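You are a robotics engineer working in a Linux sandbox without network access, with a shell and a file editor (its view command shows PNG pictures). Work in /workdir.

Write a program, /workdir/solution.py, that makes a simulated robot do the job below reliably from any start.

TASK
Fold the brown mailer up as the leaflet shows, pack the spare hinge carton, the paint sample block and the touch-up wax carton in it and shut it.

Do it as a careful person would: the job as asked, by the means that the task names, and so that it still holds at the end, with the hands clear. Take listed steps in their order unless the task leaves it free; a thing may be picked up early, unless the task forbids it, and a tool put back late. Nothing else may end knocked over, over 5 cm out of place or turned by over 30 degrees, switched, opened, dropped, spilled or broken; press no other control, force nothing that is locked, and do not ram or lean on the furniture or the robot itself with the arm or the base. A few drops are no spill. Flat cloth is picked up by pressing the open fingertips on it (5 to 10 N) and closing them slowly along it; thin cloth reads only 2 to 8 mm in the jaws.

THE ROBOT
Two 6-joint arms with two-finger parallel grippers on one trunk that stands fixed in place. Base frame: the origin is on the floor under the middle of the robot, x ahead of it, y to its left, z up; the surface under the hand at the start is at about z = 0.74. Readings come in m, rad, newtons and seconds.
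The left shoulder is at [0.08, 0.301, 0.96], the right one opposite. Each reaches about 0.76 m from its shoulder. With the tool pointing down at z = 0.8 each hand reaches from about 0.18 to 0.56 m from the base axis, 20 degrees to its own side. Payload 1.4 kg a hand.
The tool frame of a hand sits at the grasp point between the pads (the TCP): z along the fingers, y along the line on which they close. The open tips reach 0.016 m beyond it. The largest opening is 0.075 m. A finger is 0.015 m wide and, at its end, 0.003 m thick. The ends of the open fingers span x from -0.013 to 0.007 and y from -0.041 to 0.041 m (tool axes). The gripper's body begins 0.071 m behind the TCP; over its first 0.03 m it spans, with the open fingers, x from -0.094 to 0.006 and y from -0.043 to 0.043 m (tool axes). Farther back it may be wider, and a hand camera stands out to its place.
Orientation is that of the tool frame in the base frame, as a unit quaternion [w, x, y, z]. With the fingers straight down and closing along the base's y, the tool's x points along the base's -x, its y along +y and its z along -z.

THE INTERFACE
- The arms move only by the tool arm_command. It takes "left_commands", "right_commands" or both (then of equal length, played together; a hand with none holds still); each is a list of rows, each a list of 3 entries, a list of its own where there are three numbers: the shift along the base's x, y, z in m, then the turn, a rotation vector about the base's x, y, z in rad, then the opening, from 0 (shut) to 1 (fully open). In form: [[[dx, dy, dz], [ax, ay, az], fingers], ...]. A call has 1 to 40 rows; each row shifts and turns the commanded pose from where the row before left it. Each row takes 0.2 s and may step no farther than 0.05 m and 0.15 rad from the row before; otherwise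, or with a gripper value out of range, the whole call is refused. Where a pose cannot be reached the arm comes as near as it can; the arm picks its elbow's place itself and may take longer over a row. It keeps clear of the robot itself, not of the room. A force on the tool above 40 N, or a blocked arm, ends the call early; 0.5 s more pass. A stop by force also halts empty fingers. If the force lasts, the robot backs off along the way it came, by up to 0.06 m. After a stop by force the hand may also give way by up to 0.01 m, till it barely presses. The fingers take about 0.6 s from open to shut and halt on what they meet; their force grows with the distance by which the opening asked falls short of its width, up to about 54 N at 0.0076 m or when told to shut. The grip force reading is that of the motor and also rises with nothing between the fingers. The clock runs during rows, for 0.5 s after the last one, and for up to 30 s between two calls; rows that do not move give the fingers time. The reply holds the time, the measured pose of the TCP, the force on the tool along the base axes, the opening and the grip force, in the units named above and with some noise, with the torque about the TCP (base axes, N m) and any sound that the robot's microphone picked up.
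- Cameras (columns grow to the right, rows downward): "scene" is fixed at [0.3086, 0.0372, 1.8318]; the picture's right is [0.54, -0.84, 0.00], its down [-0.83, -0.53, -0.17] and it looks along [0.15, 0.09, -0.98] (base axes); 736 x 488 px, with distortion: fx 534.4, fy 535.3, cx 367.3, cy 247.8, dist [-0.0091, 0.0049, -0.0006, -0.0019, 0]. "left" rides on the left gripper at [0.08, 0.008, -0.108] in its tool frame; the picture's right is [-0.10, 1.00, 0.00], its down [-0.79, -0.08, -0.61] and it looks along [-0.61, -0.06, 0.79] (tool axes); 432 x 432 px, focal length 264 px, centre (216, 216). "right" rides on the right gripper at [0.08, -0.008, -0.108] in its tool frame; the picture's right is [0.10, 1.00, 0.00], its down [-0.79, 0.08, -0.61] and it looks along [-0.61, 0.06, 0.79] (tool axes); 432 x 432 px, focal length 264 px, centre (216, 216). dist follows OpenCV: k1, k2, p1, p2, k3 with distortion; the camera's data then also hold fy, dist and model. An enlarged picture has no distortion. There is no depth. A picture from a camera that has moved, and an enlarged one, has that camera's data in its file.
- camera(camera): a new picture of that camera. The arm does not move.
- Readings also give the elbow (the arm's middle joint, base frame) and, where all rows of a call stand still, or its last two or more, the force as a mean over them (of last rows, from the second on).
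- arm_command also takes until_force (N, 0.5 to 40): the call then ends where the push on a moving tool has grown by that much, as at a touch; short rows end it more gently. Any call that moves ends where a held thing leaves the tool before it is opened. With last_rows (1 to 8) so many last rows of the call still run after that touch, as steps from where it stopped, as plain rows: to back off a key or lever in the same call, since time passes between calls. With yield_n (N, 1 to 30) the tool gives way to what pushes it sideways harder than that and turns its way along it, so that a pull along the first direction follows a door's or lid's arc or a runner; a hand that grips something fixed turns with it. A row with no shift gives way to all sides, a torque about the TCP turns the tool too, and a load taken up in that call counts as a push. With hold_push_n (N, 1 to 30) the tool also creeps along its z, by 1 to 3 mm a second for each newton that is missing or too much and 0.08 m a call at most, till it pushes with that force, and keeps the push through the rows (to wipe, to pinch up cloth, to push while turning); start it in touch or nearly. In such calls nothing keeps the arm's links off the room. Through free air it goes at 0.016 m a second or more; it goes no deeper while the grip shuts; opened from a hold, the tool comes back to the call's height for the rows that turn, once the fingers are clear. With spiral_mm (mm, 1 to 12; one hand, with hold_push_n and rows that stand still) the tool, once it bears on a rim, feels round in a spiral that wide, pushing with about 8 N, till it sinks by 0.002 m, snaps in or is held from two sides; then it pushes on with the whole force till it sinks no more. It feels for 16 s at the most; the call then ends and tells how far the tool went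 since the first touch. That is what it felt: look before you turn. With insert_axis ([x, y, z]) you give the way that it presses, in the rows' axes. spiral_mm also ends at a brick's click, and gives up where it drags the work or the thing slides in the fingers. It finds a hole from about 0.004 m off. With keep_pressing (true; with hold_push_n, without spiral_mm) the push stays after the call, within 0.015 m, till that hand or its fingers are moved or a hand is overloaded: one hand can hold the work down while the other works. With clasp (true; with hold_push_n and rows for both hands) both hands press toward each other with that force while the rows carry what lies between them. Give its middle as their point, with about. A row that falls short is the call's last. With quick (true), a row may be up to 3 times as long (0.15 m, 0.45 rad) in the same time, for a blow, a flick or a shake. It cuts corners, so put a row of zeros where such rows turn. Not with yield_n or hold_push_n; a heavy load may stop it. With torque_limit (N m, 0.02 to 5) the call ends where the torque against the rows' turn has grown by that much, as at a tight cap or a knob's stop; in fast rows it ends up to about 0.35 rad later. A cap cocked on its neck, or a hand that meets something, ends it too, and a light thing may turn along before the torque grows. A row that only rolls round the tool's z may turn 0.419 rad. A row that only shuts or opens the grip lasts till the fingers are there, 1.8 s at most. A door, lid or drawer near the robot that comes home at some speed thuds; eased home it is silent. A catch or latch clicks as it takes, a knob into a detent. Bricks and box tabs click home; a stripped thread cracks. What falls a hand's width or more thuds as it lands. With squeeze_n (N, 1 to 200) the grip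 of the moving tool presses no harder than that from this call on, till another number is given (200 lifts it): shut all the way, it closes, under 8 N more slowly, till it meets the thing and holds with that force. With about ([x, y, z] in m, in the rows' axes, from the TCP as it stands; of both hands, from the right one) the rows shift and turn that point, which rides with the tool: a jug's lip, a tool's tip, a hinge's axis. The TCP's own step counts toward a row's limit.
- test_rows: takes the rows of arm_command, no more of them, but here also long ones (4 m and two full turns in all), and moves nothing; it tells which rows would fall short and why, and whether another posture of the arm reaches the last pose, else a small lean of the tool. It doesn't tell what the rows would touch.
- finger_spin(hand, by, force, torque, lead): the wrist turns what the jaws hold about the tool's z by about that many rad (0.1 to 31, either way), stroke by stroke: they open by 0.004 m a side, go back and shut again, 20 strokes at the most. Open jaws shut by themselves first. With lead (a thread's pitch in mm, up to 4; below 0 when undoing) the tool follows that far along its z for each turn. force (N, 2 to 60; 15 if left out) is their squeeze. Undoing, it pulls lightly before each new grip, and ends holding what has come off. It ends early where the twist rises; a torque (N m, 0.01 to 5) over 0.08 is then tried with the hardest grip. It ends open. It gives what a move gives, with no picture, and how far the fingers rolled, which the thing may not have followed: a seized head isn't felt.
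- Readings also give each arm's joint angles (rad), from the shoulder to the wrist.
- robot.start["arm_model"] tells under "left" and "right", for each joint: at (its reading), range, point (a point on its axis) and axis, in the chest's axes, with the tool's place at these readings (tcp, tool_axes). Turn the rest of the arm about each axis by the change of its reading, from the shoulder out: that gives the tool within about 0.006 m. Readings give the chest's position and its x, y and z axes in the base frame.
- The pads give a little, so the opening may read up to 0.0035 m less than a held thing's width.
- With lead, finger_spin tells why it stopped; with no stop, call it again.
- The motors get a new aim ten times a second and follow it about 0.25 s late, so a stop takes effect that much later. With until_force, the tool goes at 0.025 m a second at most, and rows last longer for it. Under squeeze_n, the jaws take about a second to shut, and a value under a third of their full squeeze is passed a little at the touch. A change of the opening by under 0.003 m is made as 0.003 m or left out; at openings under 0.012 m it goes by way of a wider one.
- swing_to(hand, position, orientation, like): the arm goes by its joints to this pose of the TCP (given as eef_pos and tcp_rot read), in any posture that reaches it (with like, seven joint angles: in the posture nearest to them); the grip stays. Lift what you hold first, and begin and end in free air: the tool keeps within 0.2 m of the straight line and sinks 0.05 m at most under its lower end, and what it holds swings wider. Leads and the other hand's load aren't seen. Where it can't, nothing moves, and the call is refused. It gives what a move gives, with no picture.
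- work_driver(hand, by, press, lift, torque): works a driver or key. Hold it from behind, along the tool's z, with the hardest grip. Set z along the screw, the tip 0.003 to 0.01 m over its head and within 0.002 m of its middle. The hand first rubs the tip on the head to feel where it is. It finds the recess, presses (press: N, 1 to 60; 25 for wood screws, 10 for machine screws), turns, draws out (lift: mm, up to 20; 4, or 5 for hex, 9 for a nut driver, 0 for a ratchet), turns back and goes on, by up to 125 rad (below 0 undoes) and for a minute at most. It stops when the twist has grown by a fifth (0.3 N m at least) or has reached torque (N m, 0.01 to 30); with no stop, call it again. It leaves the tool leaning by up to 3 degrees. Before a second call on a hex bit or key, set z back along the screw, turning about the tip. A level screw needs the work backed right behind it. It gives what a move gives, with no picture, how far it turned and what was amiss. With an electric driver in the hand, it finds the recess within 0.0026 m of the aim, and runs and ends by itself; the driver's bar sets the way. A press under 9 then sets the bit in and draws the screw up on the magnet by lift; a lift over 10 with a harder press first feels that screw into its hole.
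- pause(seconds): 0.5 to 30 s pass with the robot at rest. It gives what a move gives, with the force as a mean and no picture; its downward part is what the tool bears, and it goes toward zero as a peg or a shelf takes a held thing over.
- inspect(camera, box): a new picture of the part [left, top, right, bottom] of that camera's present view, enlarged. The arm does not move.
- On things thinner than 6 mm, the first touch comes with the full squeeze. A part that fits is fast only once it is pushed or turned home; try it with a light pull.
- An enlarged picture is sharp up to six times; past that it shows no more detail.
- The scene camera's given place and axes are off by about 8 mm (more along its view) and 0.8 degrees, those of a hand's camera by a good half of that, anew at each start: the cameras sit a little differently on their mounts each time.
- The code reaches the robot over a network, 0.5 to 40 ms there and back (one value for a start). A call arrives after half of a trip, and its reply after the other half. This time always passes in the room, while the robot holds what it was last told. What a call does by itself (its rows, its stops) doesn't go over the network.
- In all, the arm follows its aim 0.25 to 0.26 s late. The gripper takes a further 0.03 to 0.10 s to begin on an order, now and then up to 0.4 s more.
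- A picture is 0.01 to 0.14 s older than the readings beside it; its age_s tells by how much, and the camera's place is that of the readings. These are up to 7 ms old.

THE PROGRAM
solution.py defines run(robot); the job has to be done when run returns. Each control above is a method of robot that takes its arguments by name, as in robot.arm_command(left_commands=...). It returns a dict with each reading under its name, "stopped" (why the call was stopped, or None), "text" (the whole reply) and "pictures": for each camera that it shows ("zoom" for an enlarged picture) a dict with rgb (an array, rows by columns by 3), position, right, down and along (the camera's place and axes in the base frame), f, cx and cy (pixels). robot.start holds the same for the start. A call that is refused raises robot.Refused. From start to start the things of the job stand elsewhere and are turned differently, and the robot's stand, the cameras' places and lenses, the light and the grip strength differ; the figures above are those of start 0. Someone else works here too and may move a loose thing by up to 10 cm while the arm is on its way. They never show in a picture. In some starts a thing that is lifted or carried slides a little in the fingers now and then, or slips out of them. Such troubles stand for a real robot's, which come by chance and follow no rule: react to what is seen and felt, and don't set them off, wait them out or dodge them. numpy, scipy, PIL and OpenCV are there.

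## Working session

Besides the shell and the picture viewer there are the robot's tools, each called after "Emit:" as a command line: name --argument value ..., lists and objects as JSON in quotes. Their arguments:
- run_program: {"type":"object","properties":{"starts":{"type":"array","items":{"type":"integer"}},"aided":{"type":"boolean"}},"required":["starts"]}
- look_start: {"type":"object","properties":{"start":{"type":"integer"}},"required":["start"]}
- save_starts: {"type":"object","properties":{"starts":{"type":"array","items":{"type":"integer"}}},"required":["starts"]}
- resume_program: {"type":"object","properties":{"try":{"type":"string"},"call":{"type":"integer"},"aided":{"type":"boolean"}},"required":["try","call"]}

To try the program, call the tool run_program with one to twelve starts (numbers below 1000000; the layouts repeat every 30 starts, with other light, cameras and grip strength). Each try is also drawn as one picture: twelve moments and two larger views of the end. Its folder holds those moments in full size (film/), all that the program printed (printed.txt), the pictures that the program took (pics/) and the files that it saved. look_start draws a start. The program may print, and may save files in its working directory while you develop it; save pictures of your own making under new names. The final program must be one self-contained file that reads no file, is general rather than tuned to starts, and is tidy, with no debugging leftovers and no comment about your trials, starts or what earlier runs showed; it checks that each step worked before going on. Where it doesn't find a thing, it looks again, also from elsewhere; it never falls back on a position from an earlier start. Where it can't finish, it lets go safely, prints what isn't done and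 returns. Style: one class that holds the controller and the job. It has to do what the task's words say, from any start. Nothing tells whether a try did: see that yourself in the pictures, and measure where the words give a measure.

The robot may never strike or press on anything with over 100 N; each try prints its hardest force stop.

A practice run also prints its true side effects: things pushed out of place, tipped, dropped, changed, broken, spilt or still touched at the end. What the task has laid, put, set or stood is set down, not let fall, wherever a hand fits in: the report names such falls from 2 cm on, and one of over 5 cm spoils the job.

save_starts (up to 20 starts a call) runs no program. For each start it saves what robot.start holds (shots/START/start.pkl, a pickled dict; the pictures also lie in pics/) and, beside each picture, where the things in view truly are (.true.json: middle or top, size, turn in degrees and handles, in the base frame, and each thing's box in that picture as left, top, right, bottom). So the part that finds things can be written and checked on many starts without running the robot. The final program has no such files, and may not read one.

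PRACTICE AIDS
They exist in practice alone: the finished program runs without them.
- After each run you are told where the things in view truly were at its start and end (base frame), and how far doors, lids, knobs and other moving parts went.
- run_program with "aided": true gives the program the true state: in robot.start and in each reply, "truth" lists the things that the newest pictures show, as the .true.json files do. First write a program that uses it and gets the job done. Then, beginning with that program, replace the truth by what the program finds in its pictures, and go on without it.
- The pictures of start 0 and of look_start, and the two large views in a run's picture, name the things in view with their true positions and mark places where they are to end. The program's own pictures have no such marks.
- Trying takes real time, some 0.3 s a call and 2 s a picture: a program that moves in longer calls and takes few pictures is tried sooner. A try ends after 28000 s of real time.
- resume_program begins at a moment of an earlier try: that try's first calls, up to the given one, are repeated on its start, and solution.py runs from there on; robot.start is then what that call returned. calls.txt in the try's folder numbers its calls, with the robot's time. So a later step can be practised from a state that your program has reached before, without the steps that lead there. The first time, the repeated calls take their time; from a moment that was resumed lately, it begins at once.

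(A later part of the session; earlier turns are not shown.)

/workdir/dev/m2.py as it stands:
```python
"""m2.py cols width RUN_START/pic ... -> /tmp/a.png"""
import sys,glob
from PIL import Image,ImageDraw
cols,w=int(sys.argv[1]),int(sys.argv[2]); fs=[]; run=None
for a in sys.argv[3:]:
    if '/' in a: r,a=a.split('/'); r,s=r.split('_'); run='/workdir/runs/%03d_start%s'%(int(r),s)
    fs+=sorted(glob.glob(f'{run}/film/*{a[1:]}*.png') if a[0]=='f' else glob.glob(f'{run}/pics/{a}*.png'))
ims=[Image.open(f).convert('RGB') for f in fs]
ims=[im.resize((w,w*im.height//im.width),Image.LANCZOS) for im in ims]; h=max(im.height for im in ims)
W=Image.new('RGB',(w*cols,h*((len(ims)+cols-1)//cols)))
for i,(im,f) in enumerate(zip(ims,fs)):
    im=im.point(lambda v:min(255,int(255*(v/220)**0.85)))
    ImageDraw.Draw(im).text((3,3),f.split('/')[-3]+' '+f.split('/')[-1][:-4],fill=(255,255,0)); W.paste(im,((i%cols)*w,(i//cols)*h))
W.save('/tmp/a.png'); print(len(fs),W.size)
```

View /workdir/runs/137_start67/film.png

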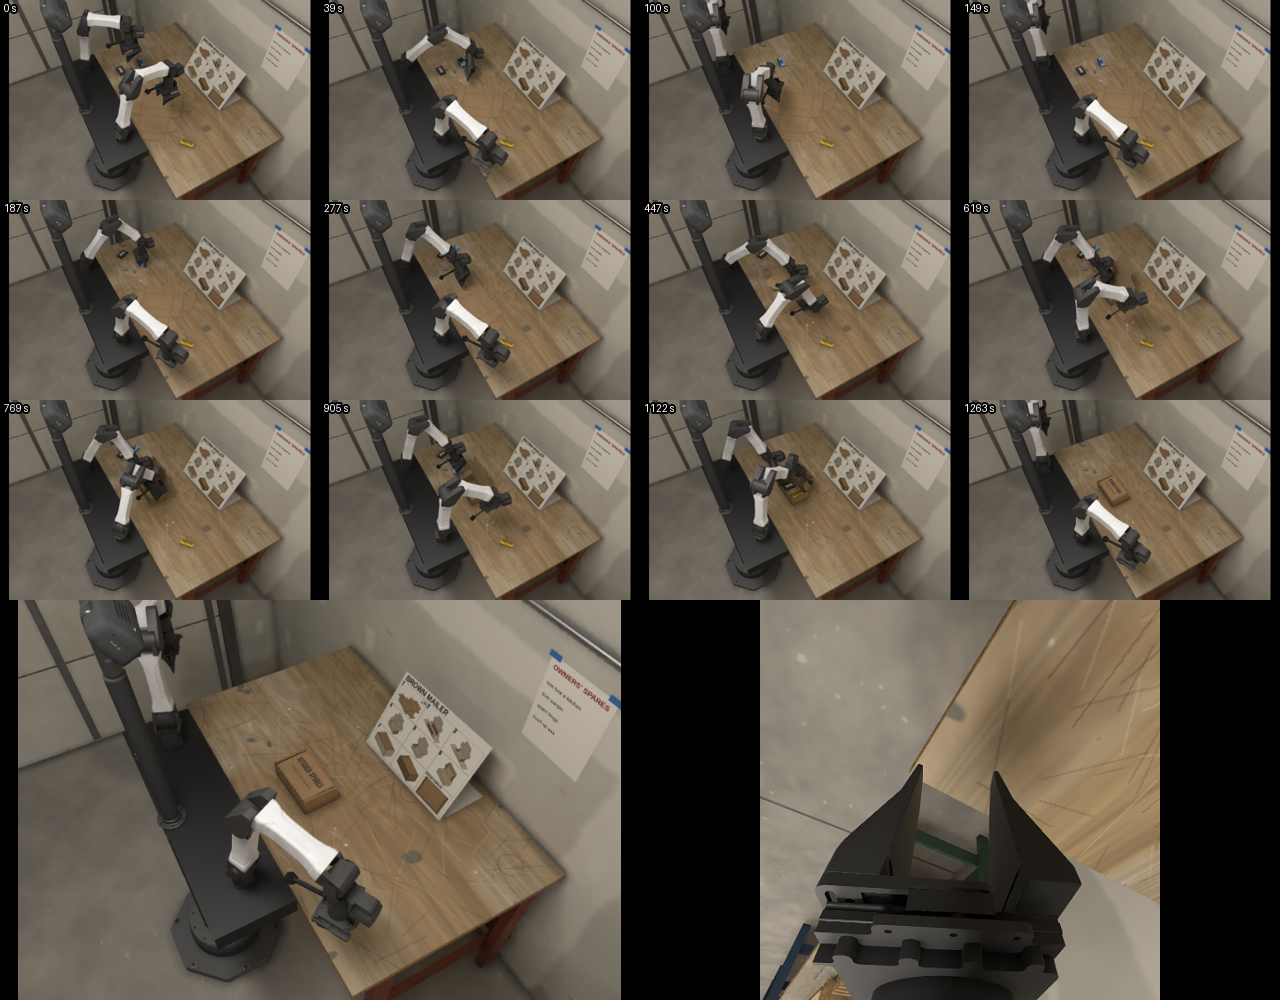

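View /workdir/runs/137_start72/film.png

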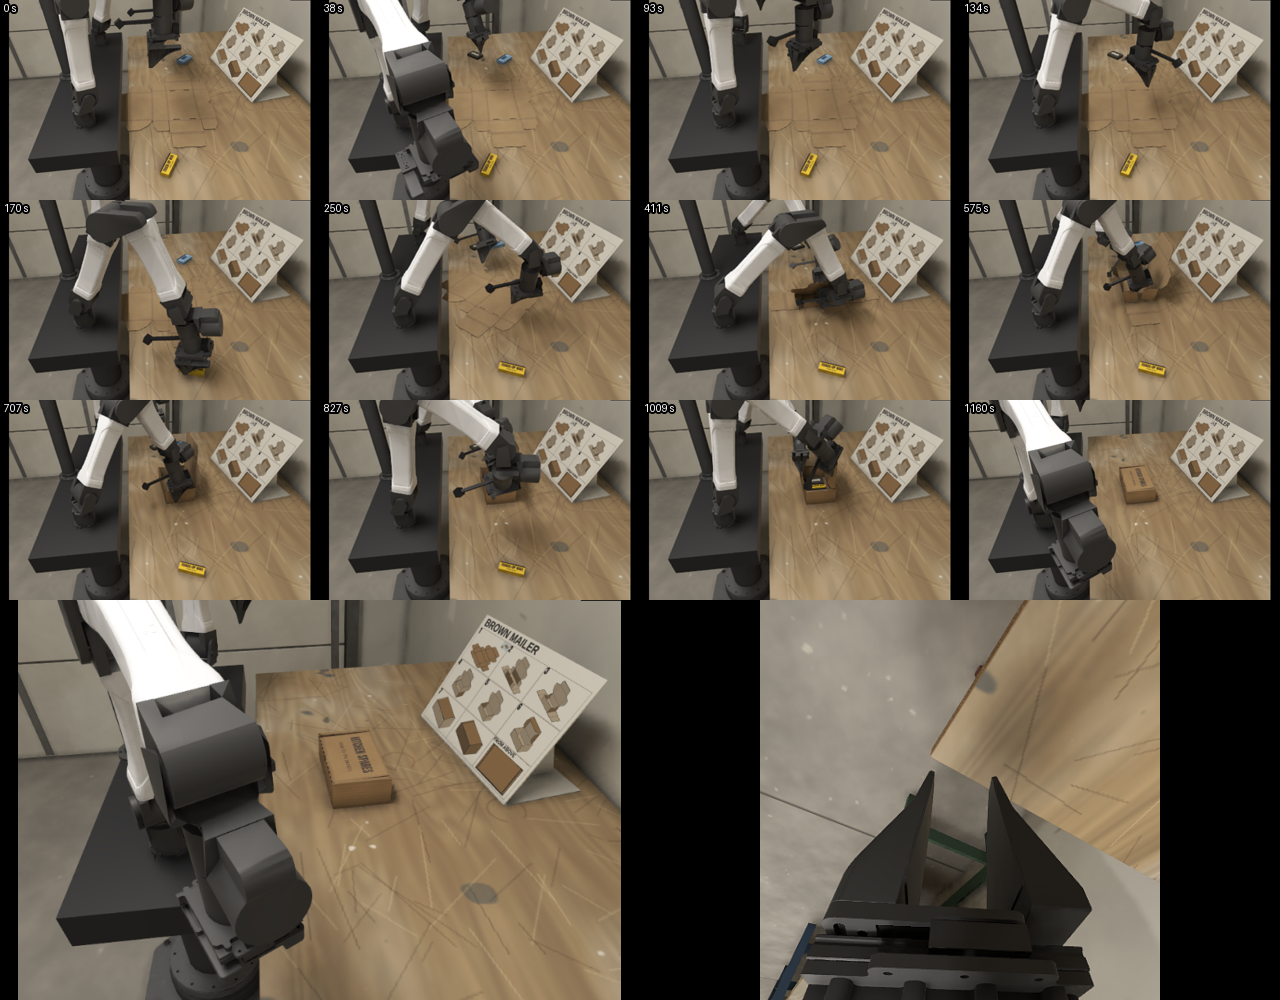

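```bash
cd /workdir && python3 dev/m2.py 5 384 137_67/624 646 688 721 722 137_72/600 620 642 684 685 137_76/298 307 316 333 342; grep -n "could not turn" -B42 solution.py | head -70; grep -n "could not" solution.py; cmp solution.py keep/sol137.py && echo same
```

```text
15 (1920, 1152)
1030:        raise RuntimeError(f'the {name} could not be grasped')
1680:                raise RuntimeError(f'could not {what}')
same
```

View /tmp/a.png

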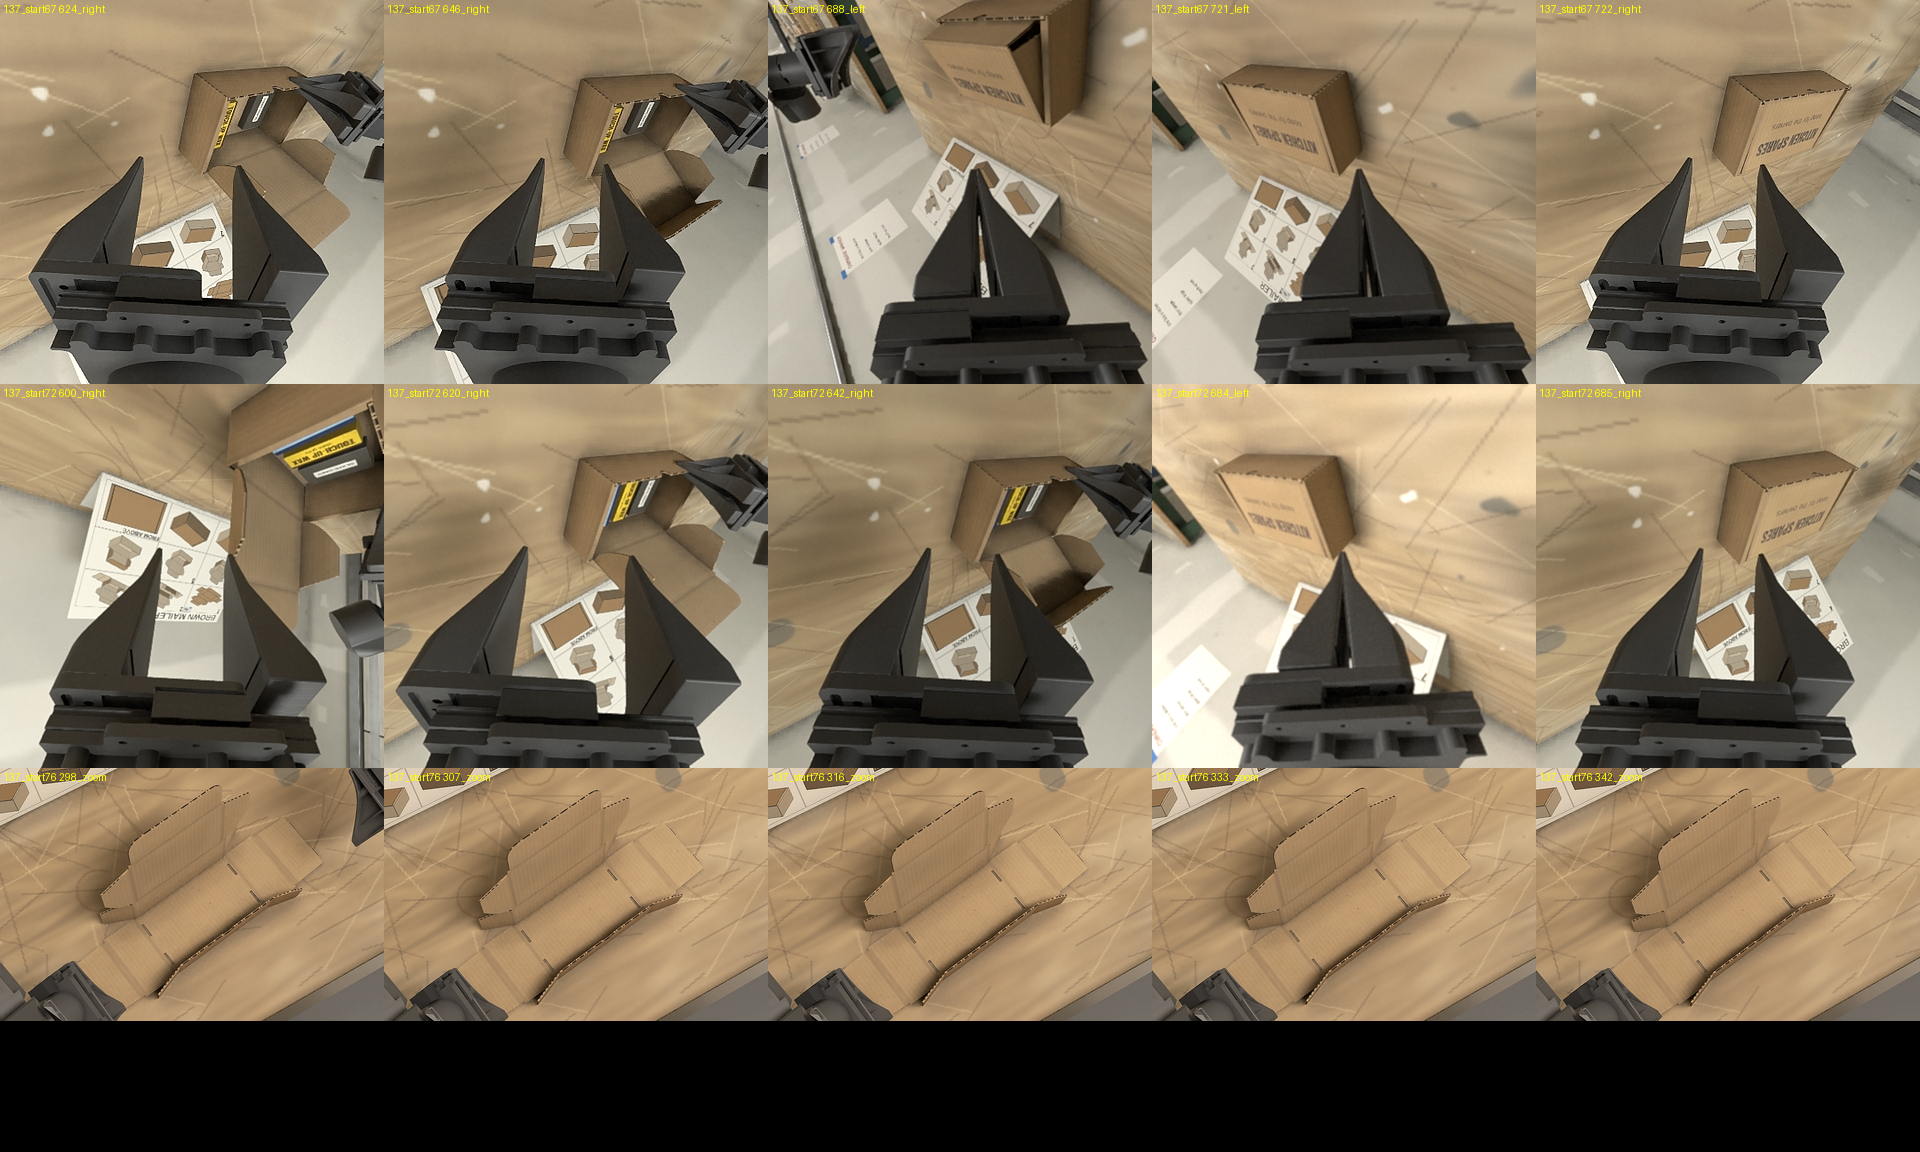

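```bash
cd /workdir && L=$(ls runs/137_start67/pics | grep png | tail -28 | head -15 | cut -c1-3 | tr '\n' ' '); set -- $L; F=$1; shift; python3 dev/m2.py 5 384 137_67/$F $@
```

```text
15 (1920, 1152)
```

View /tmp/a.png

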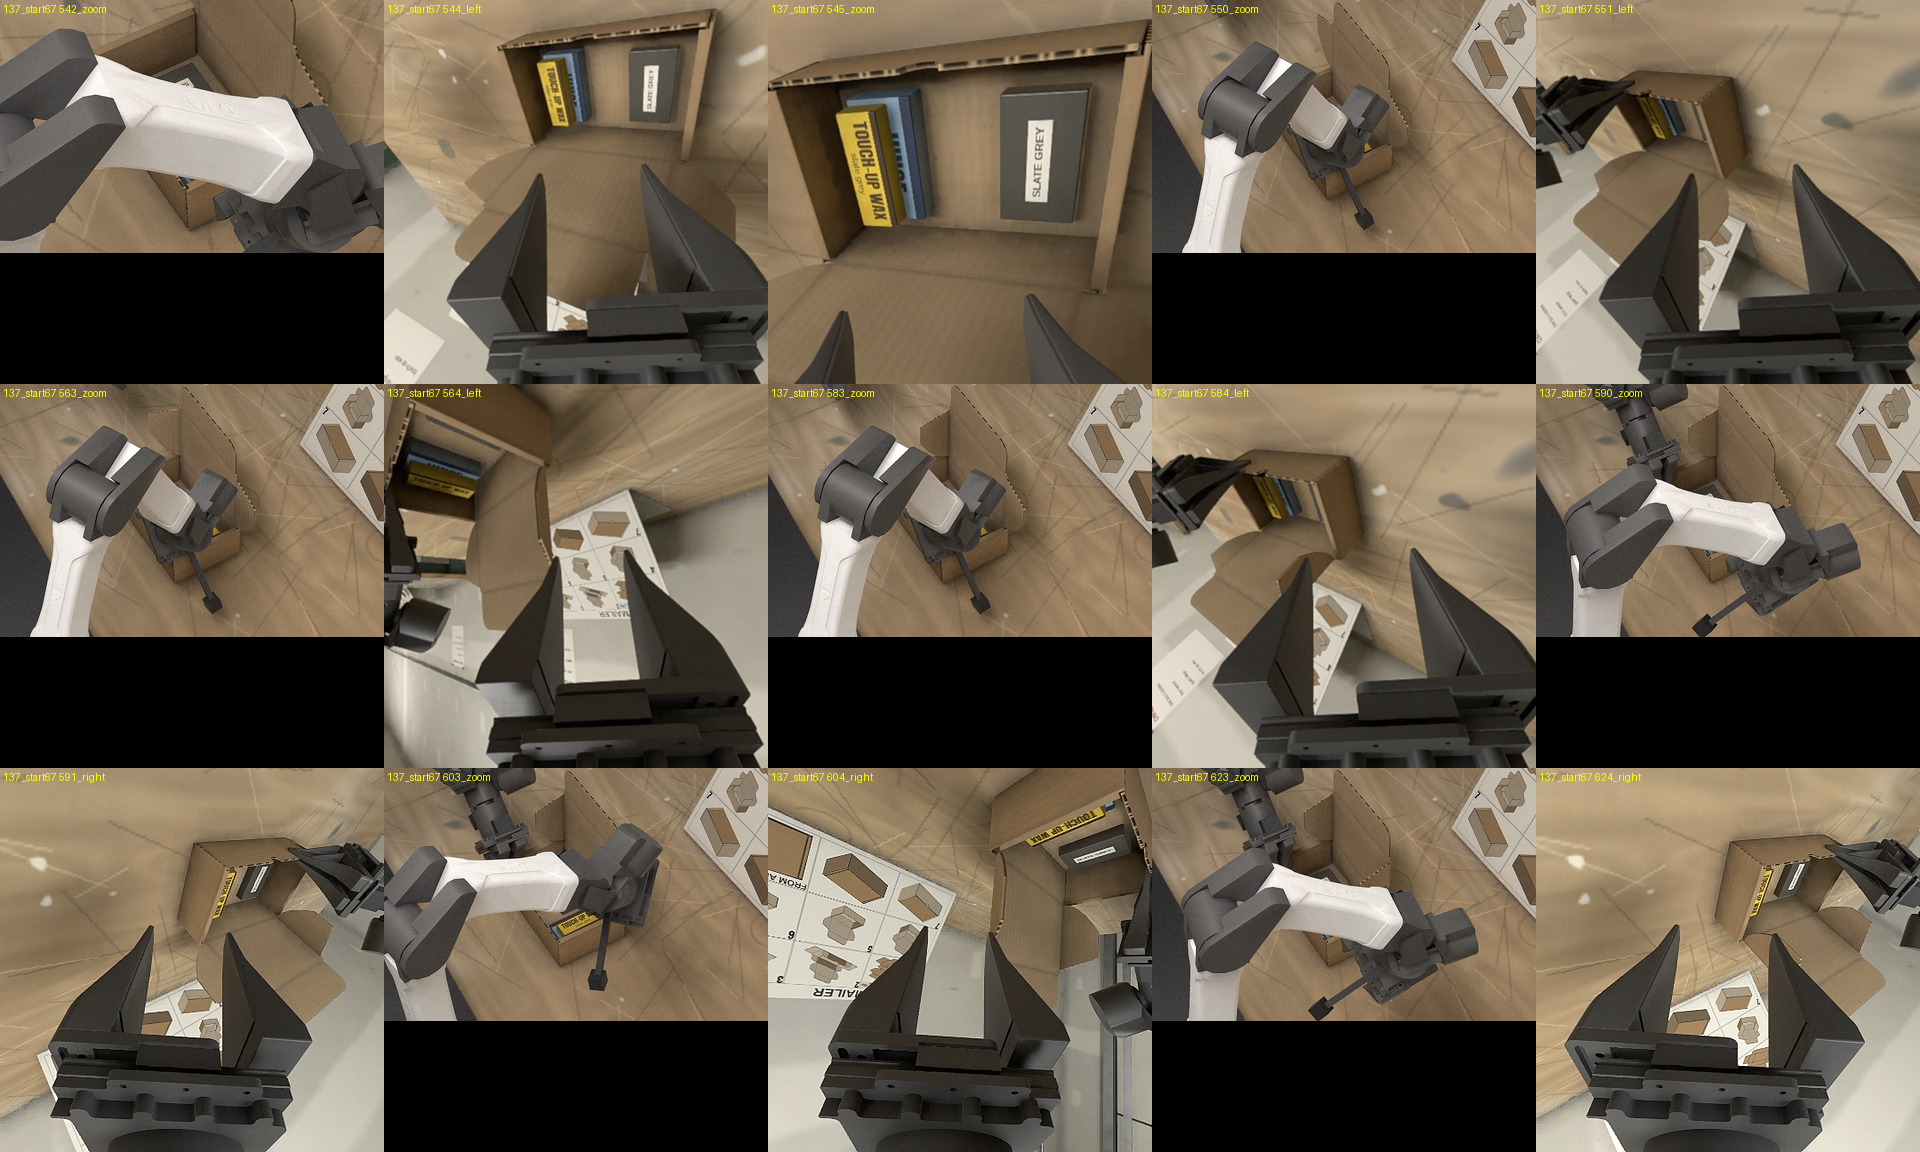

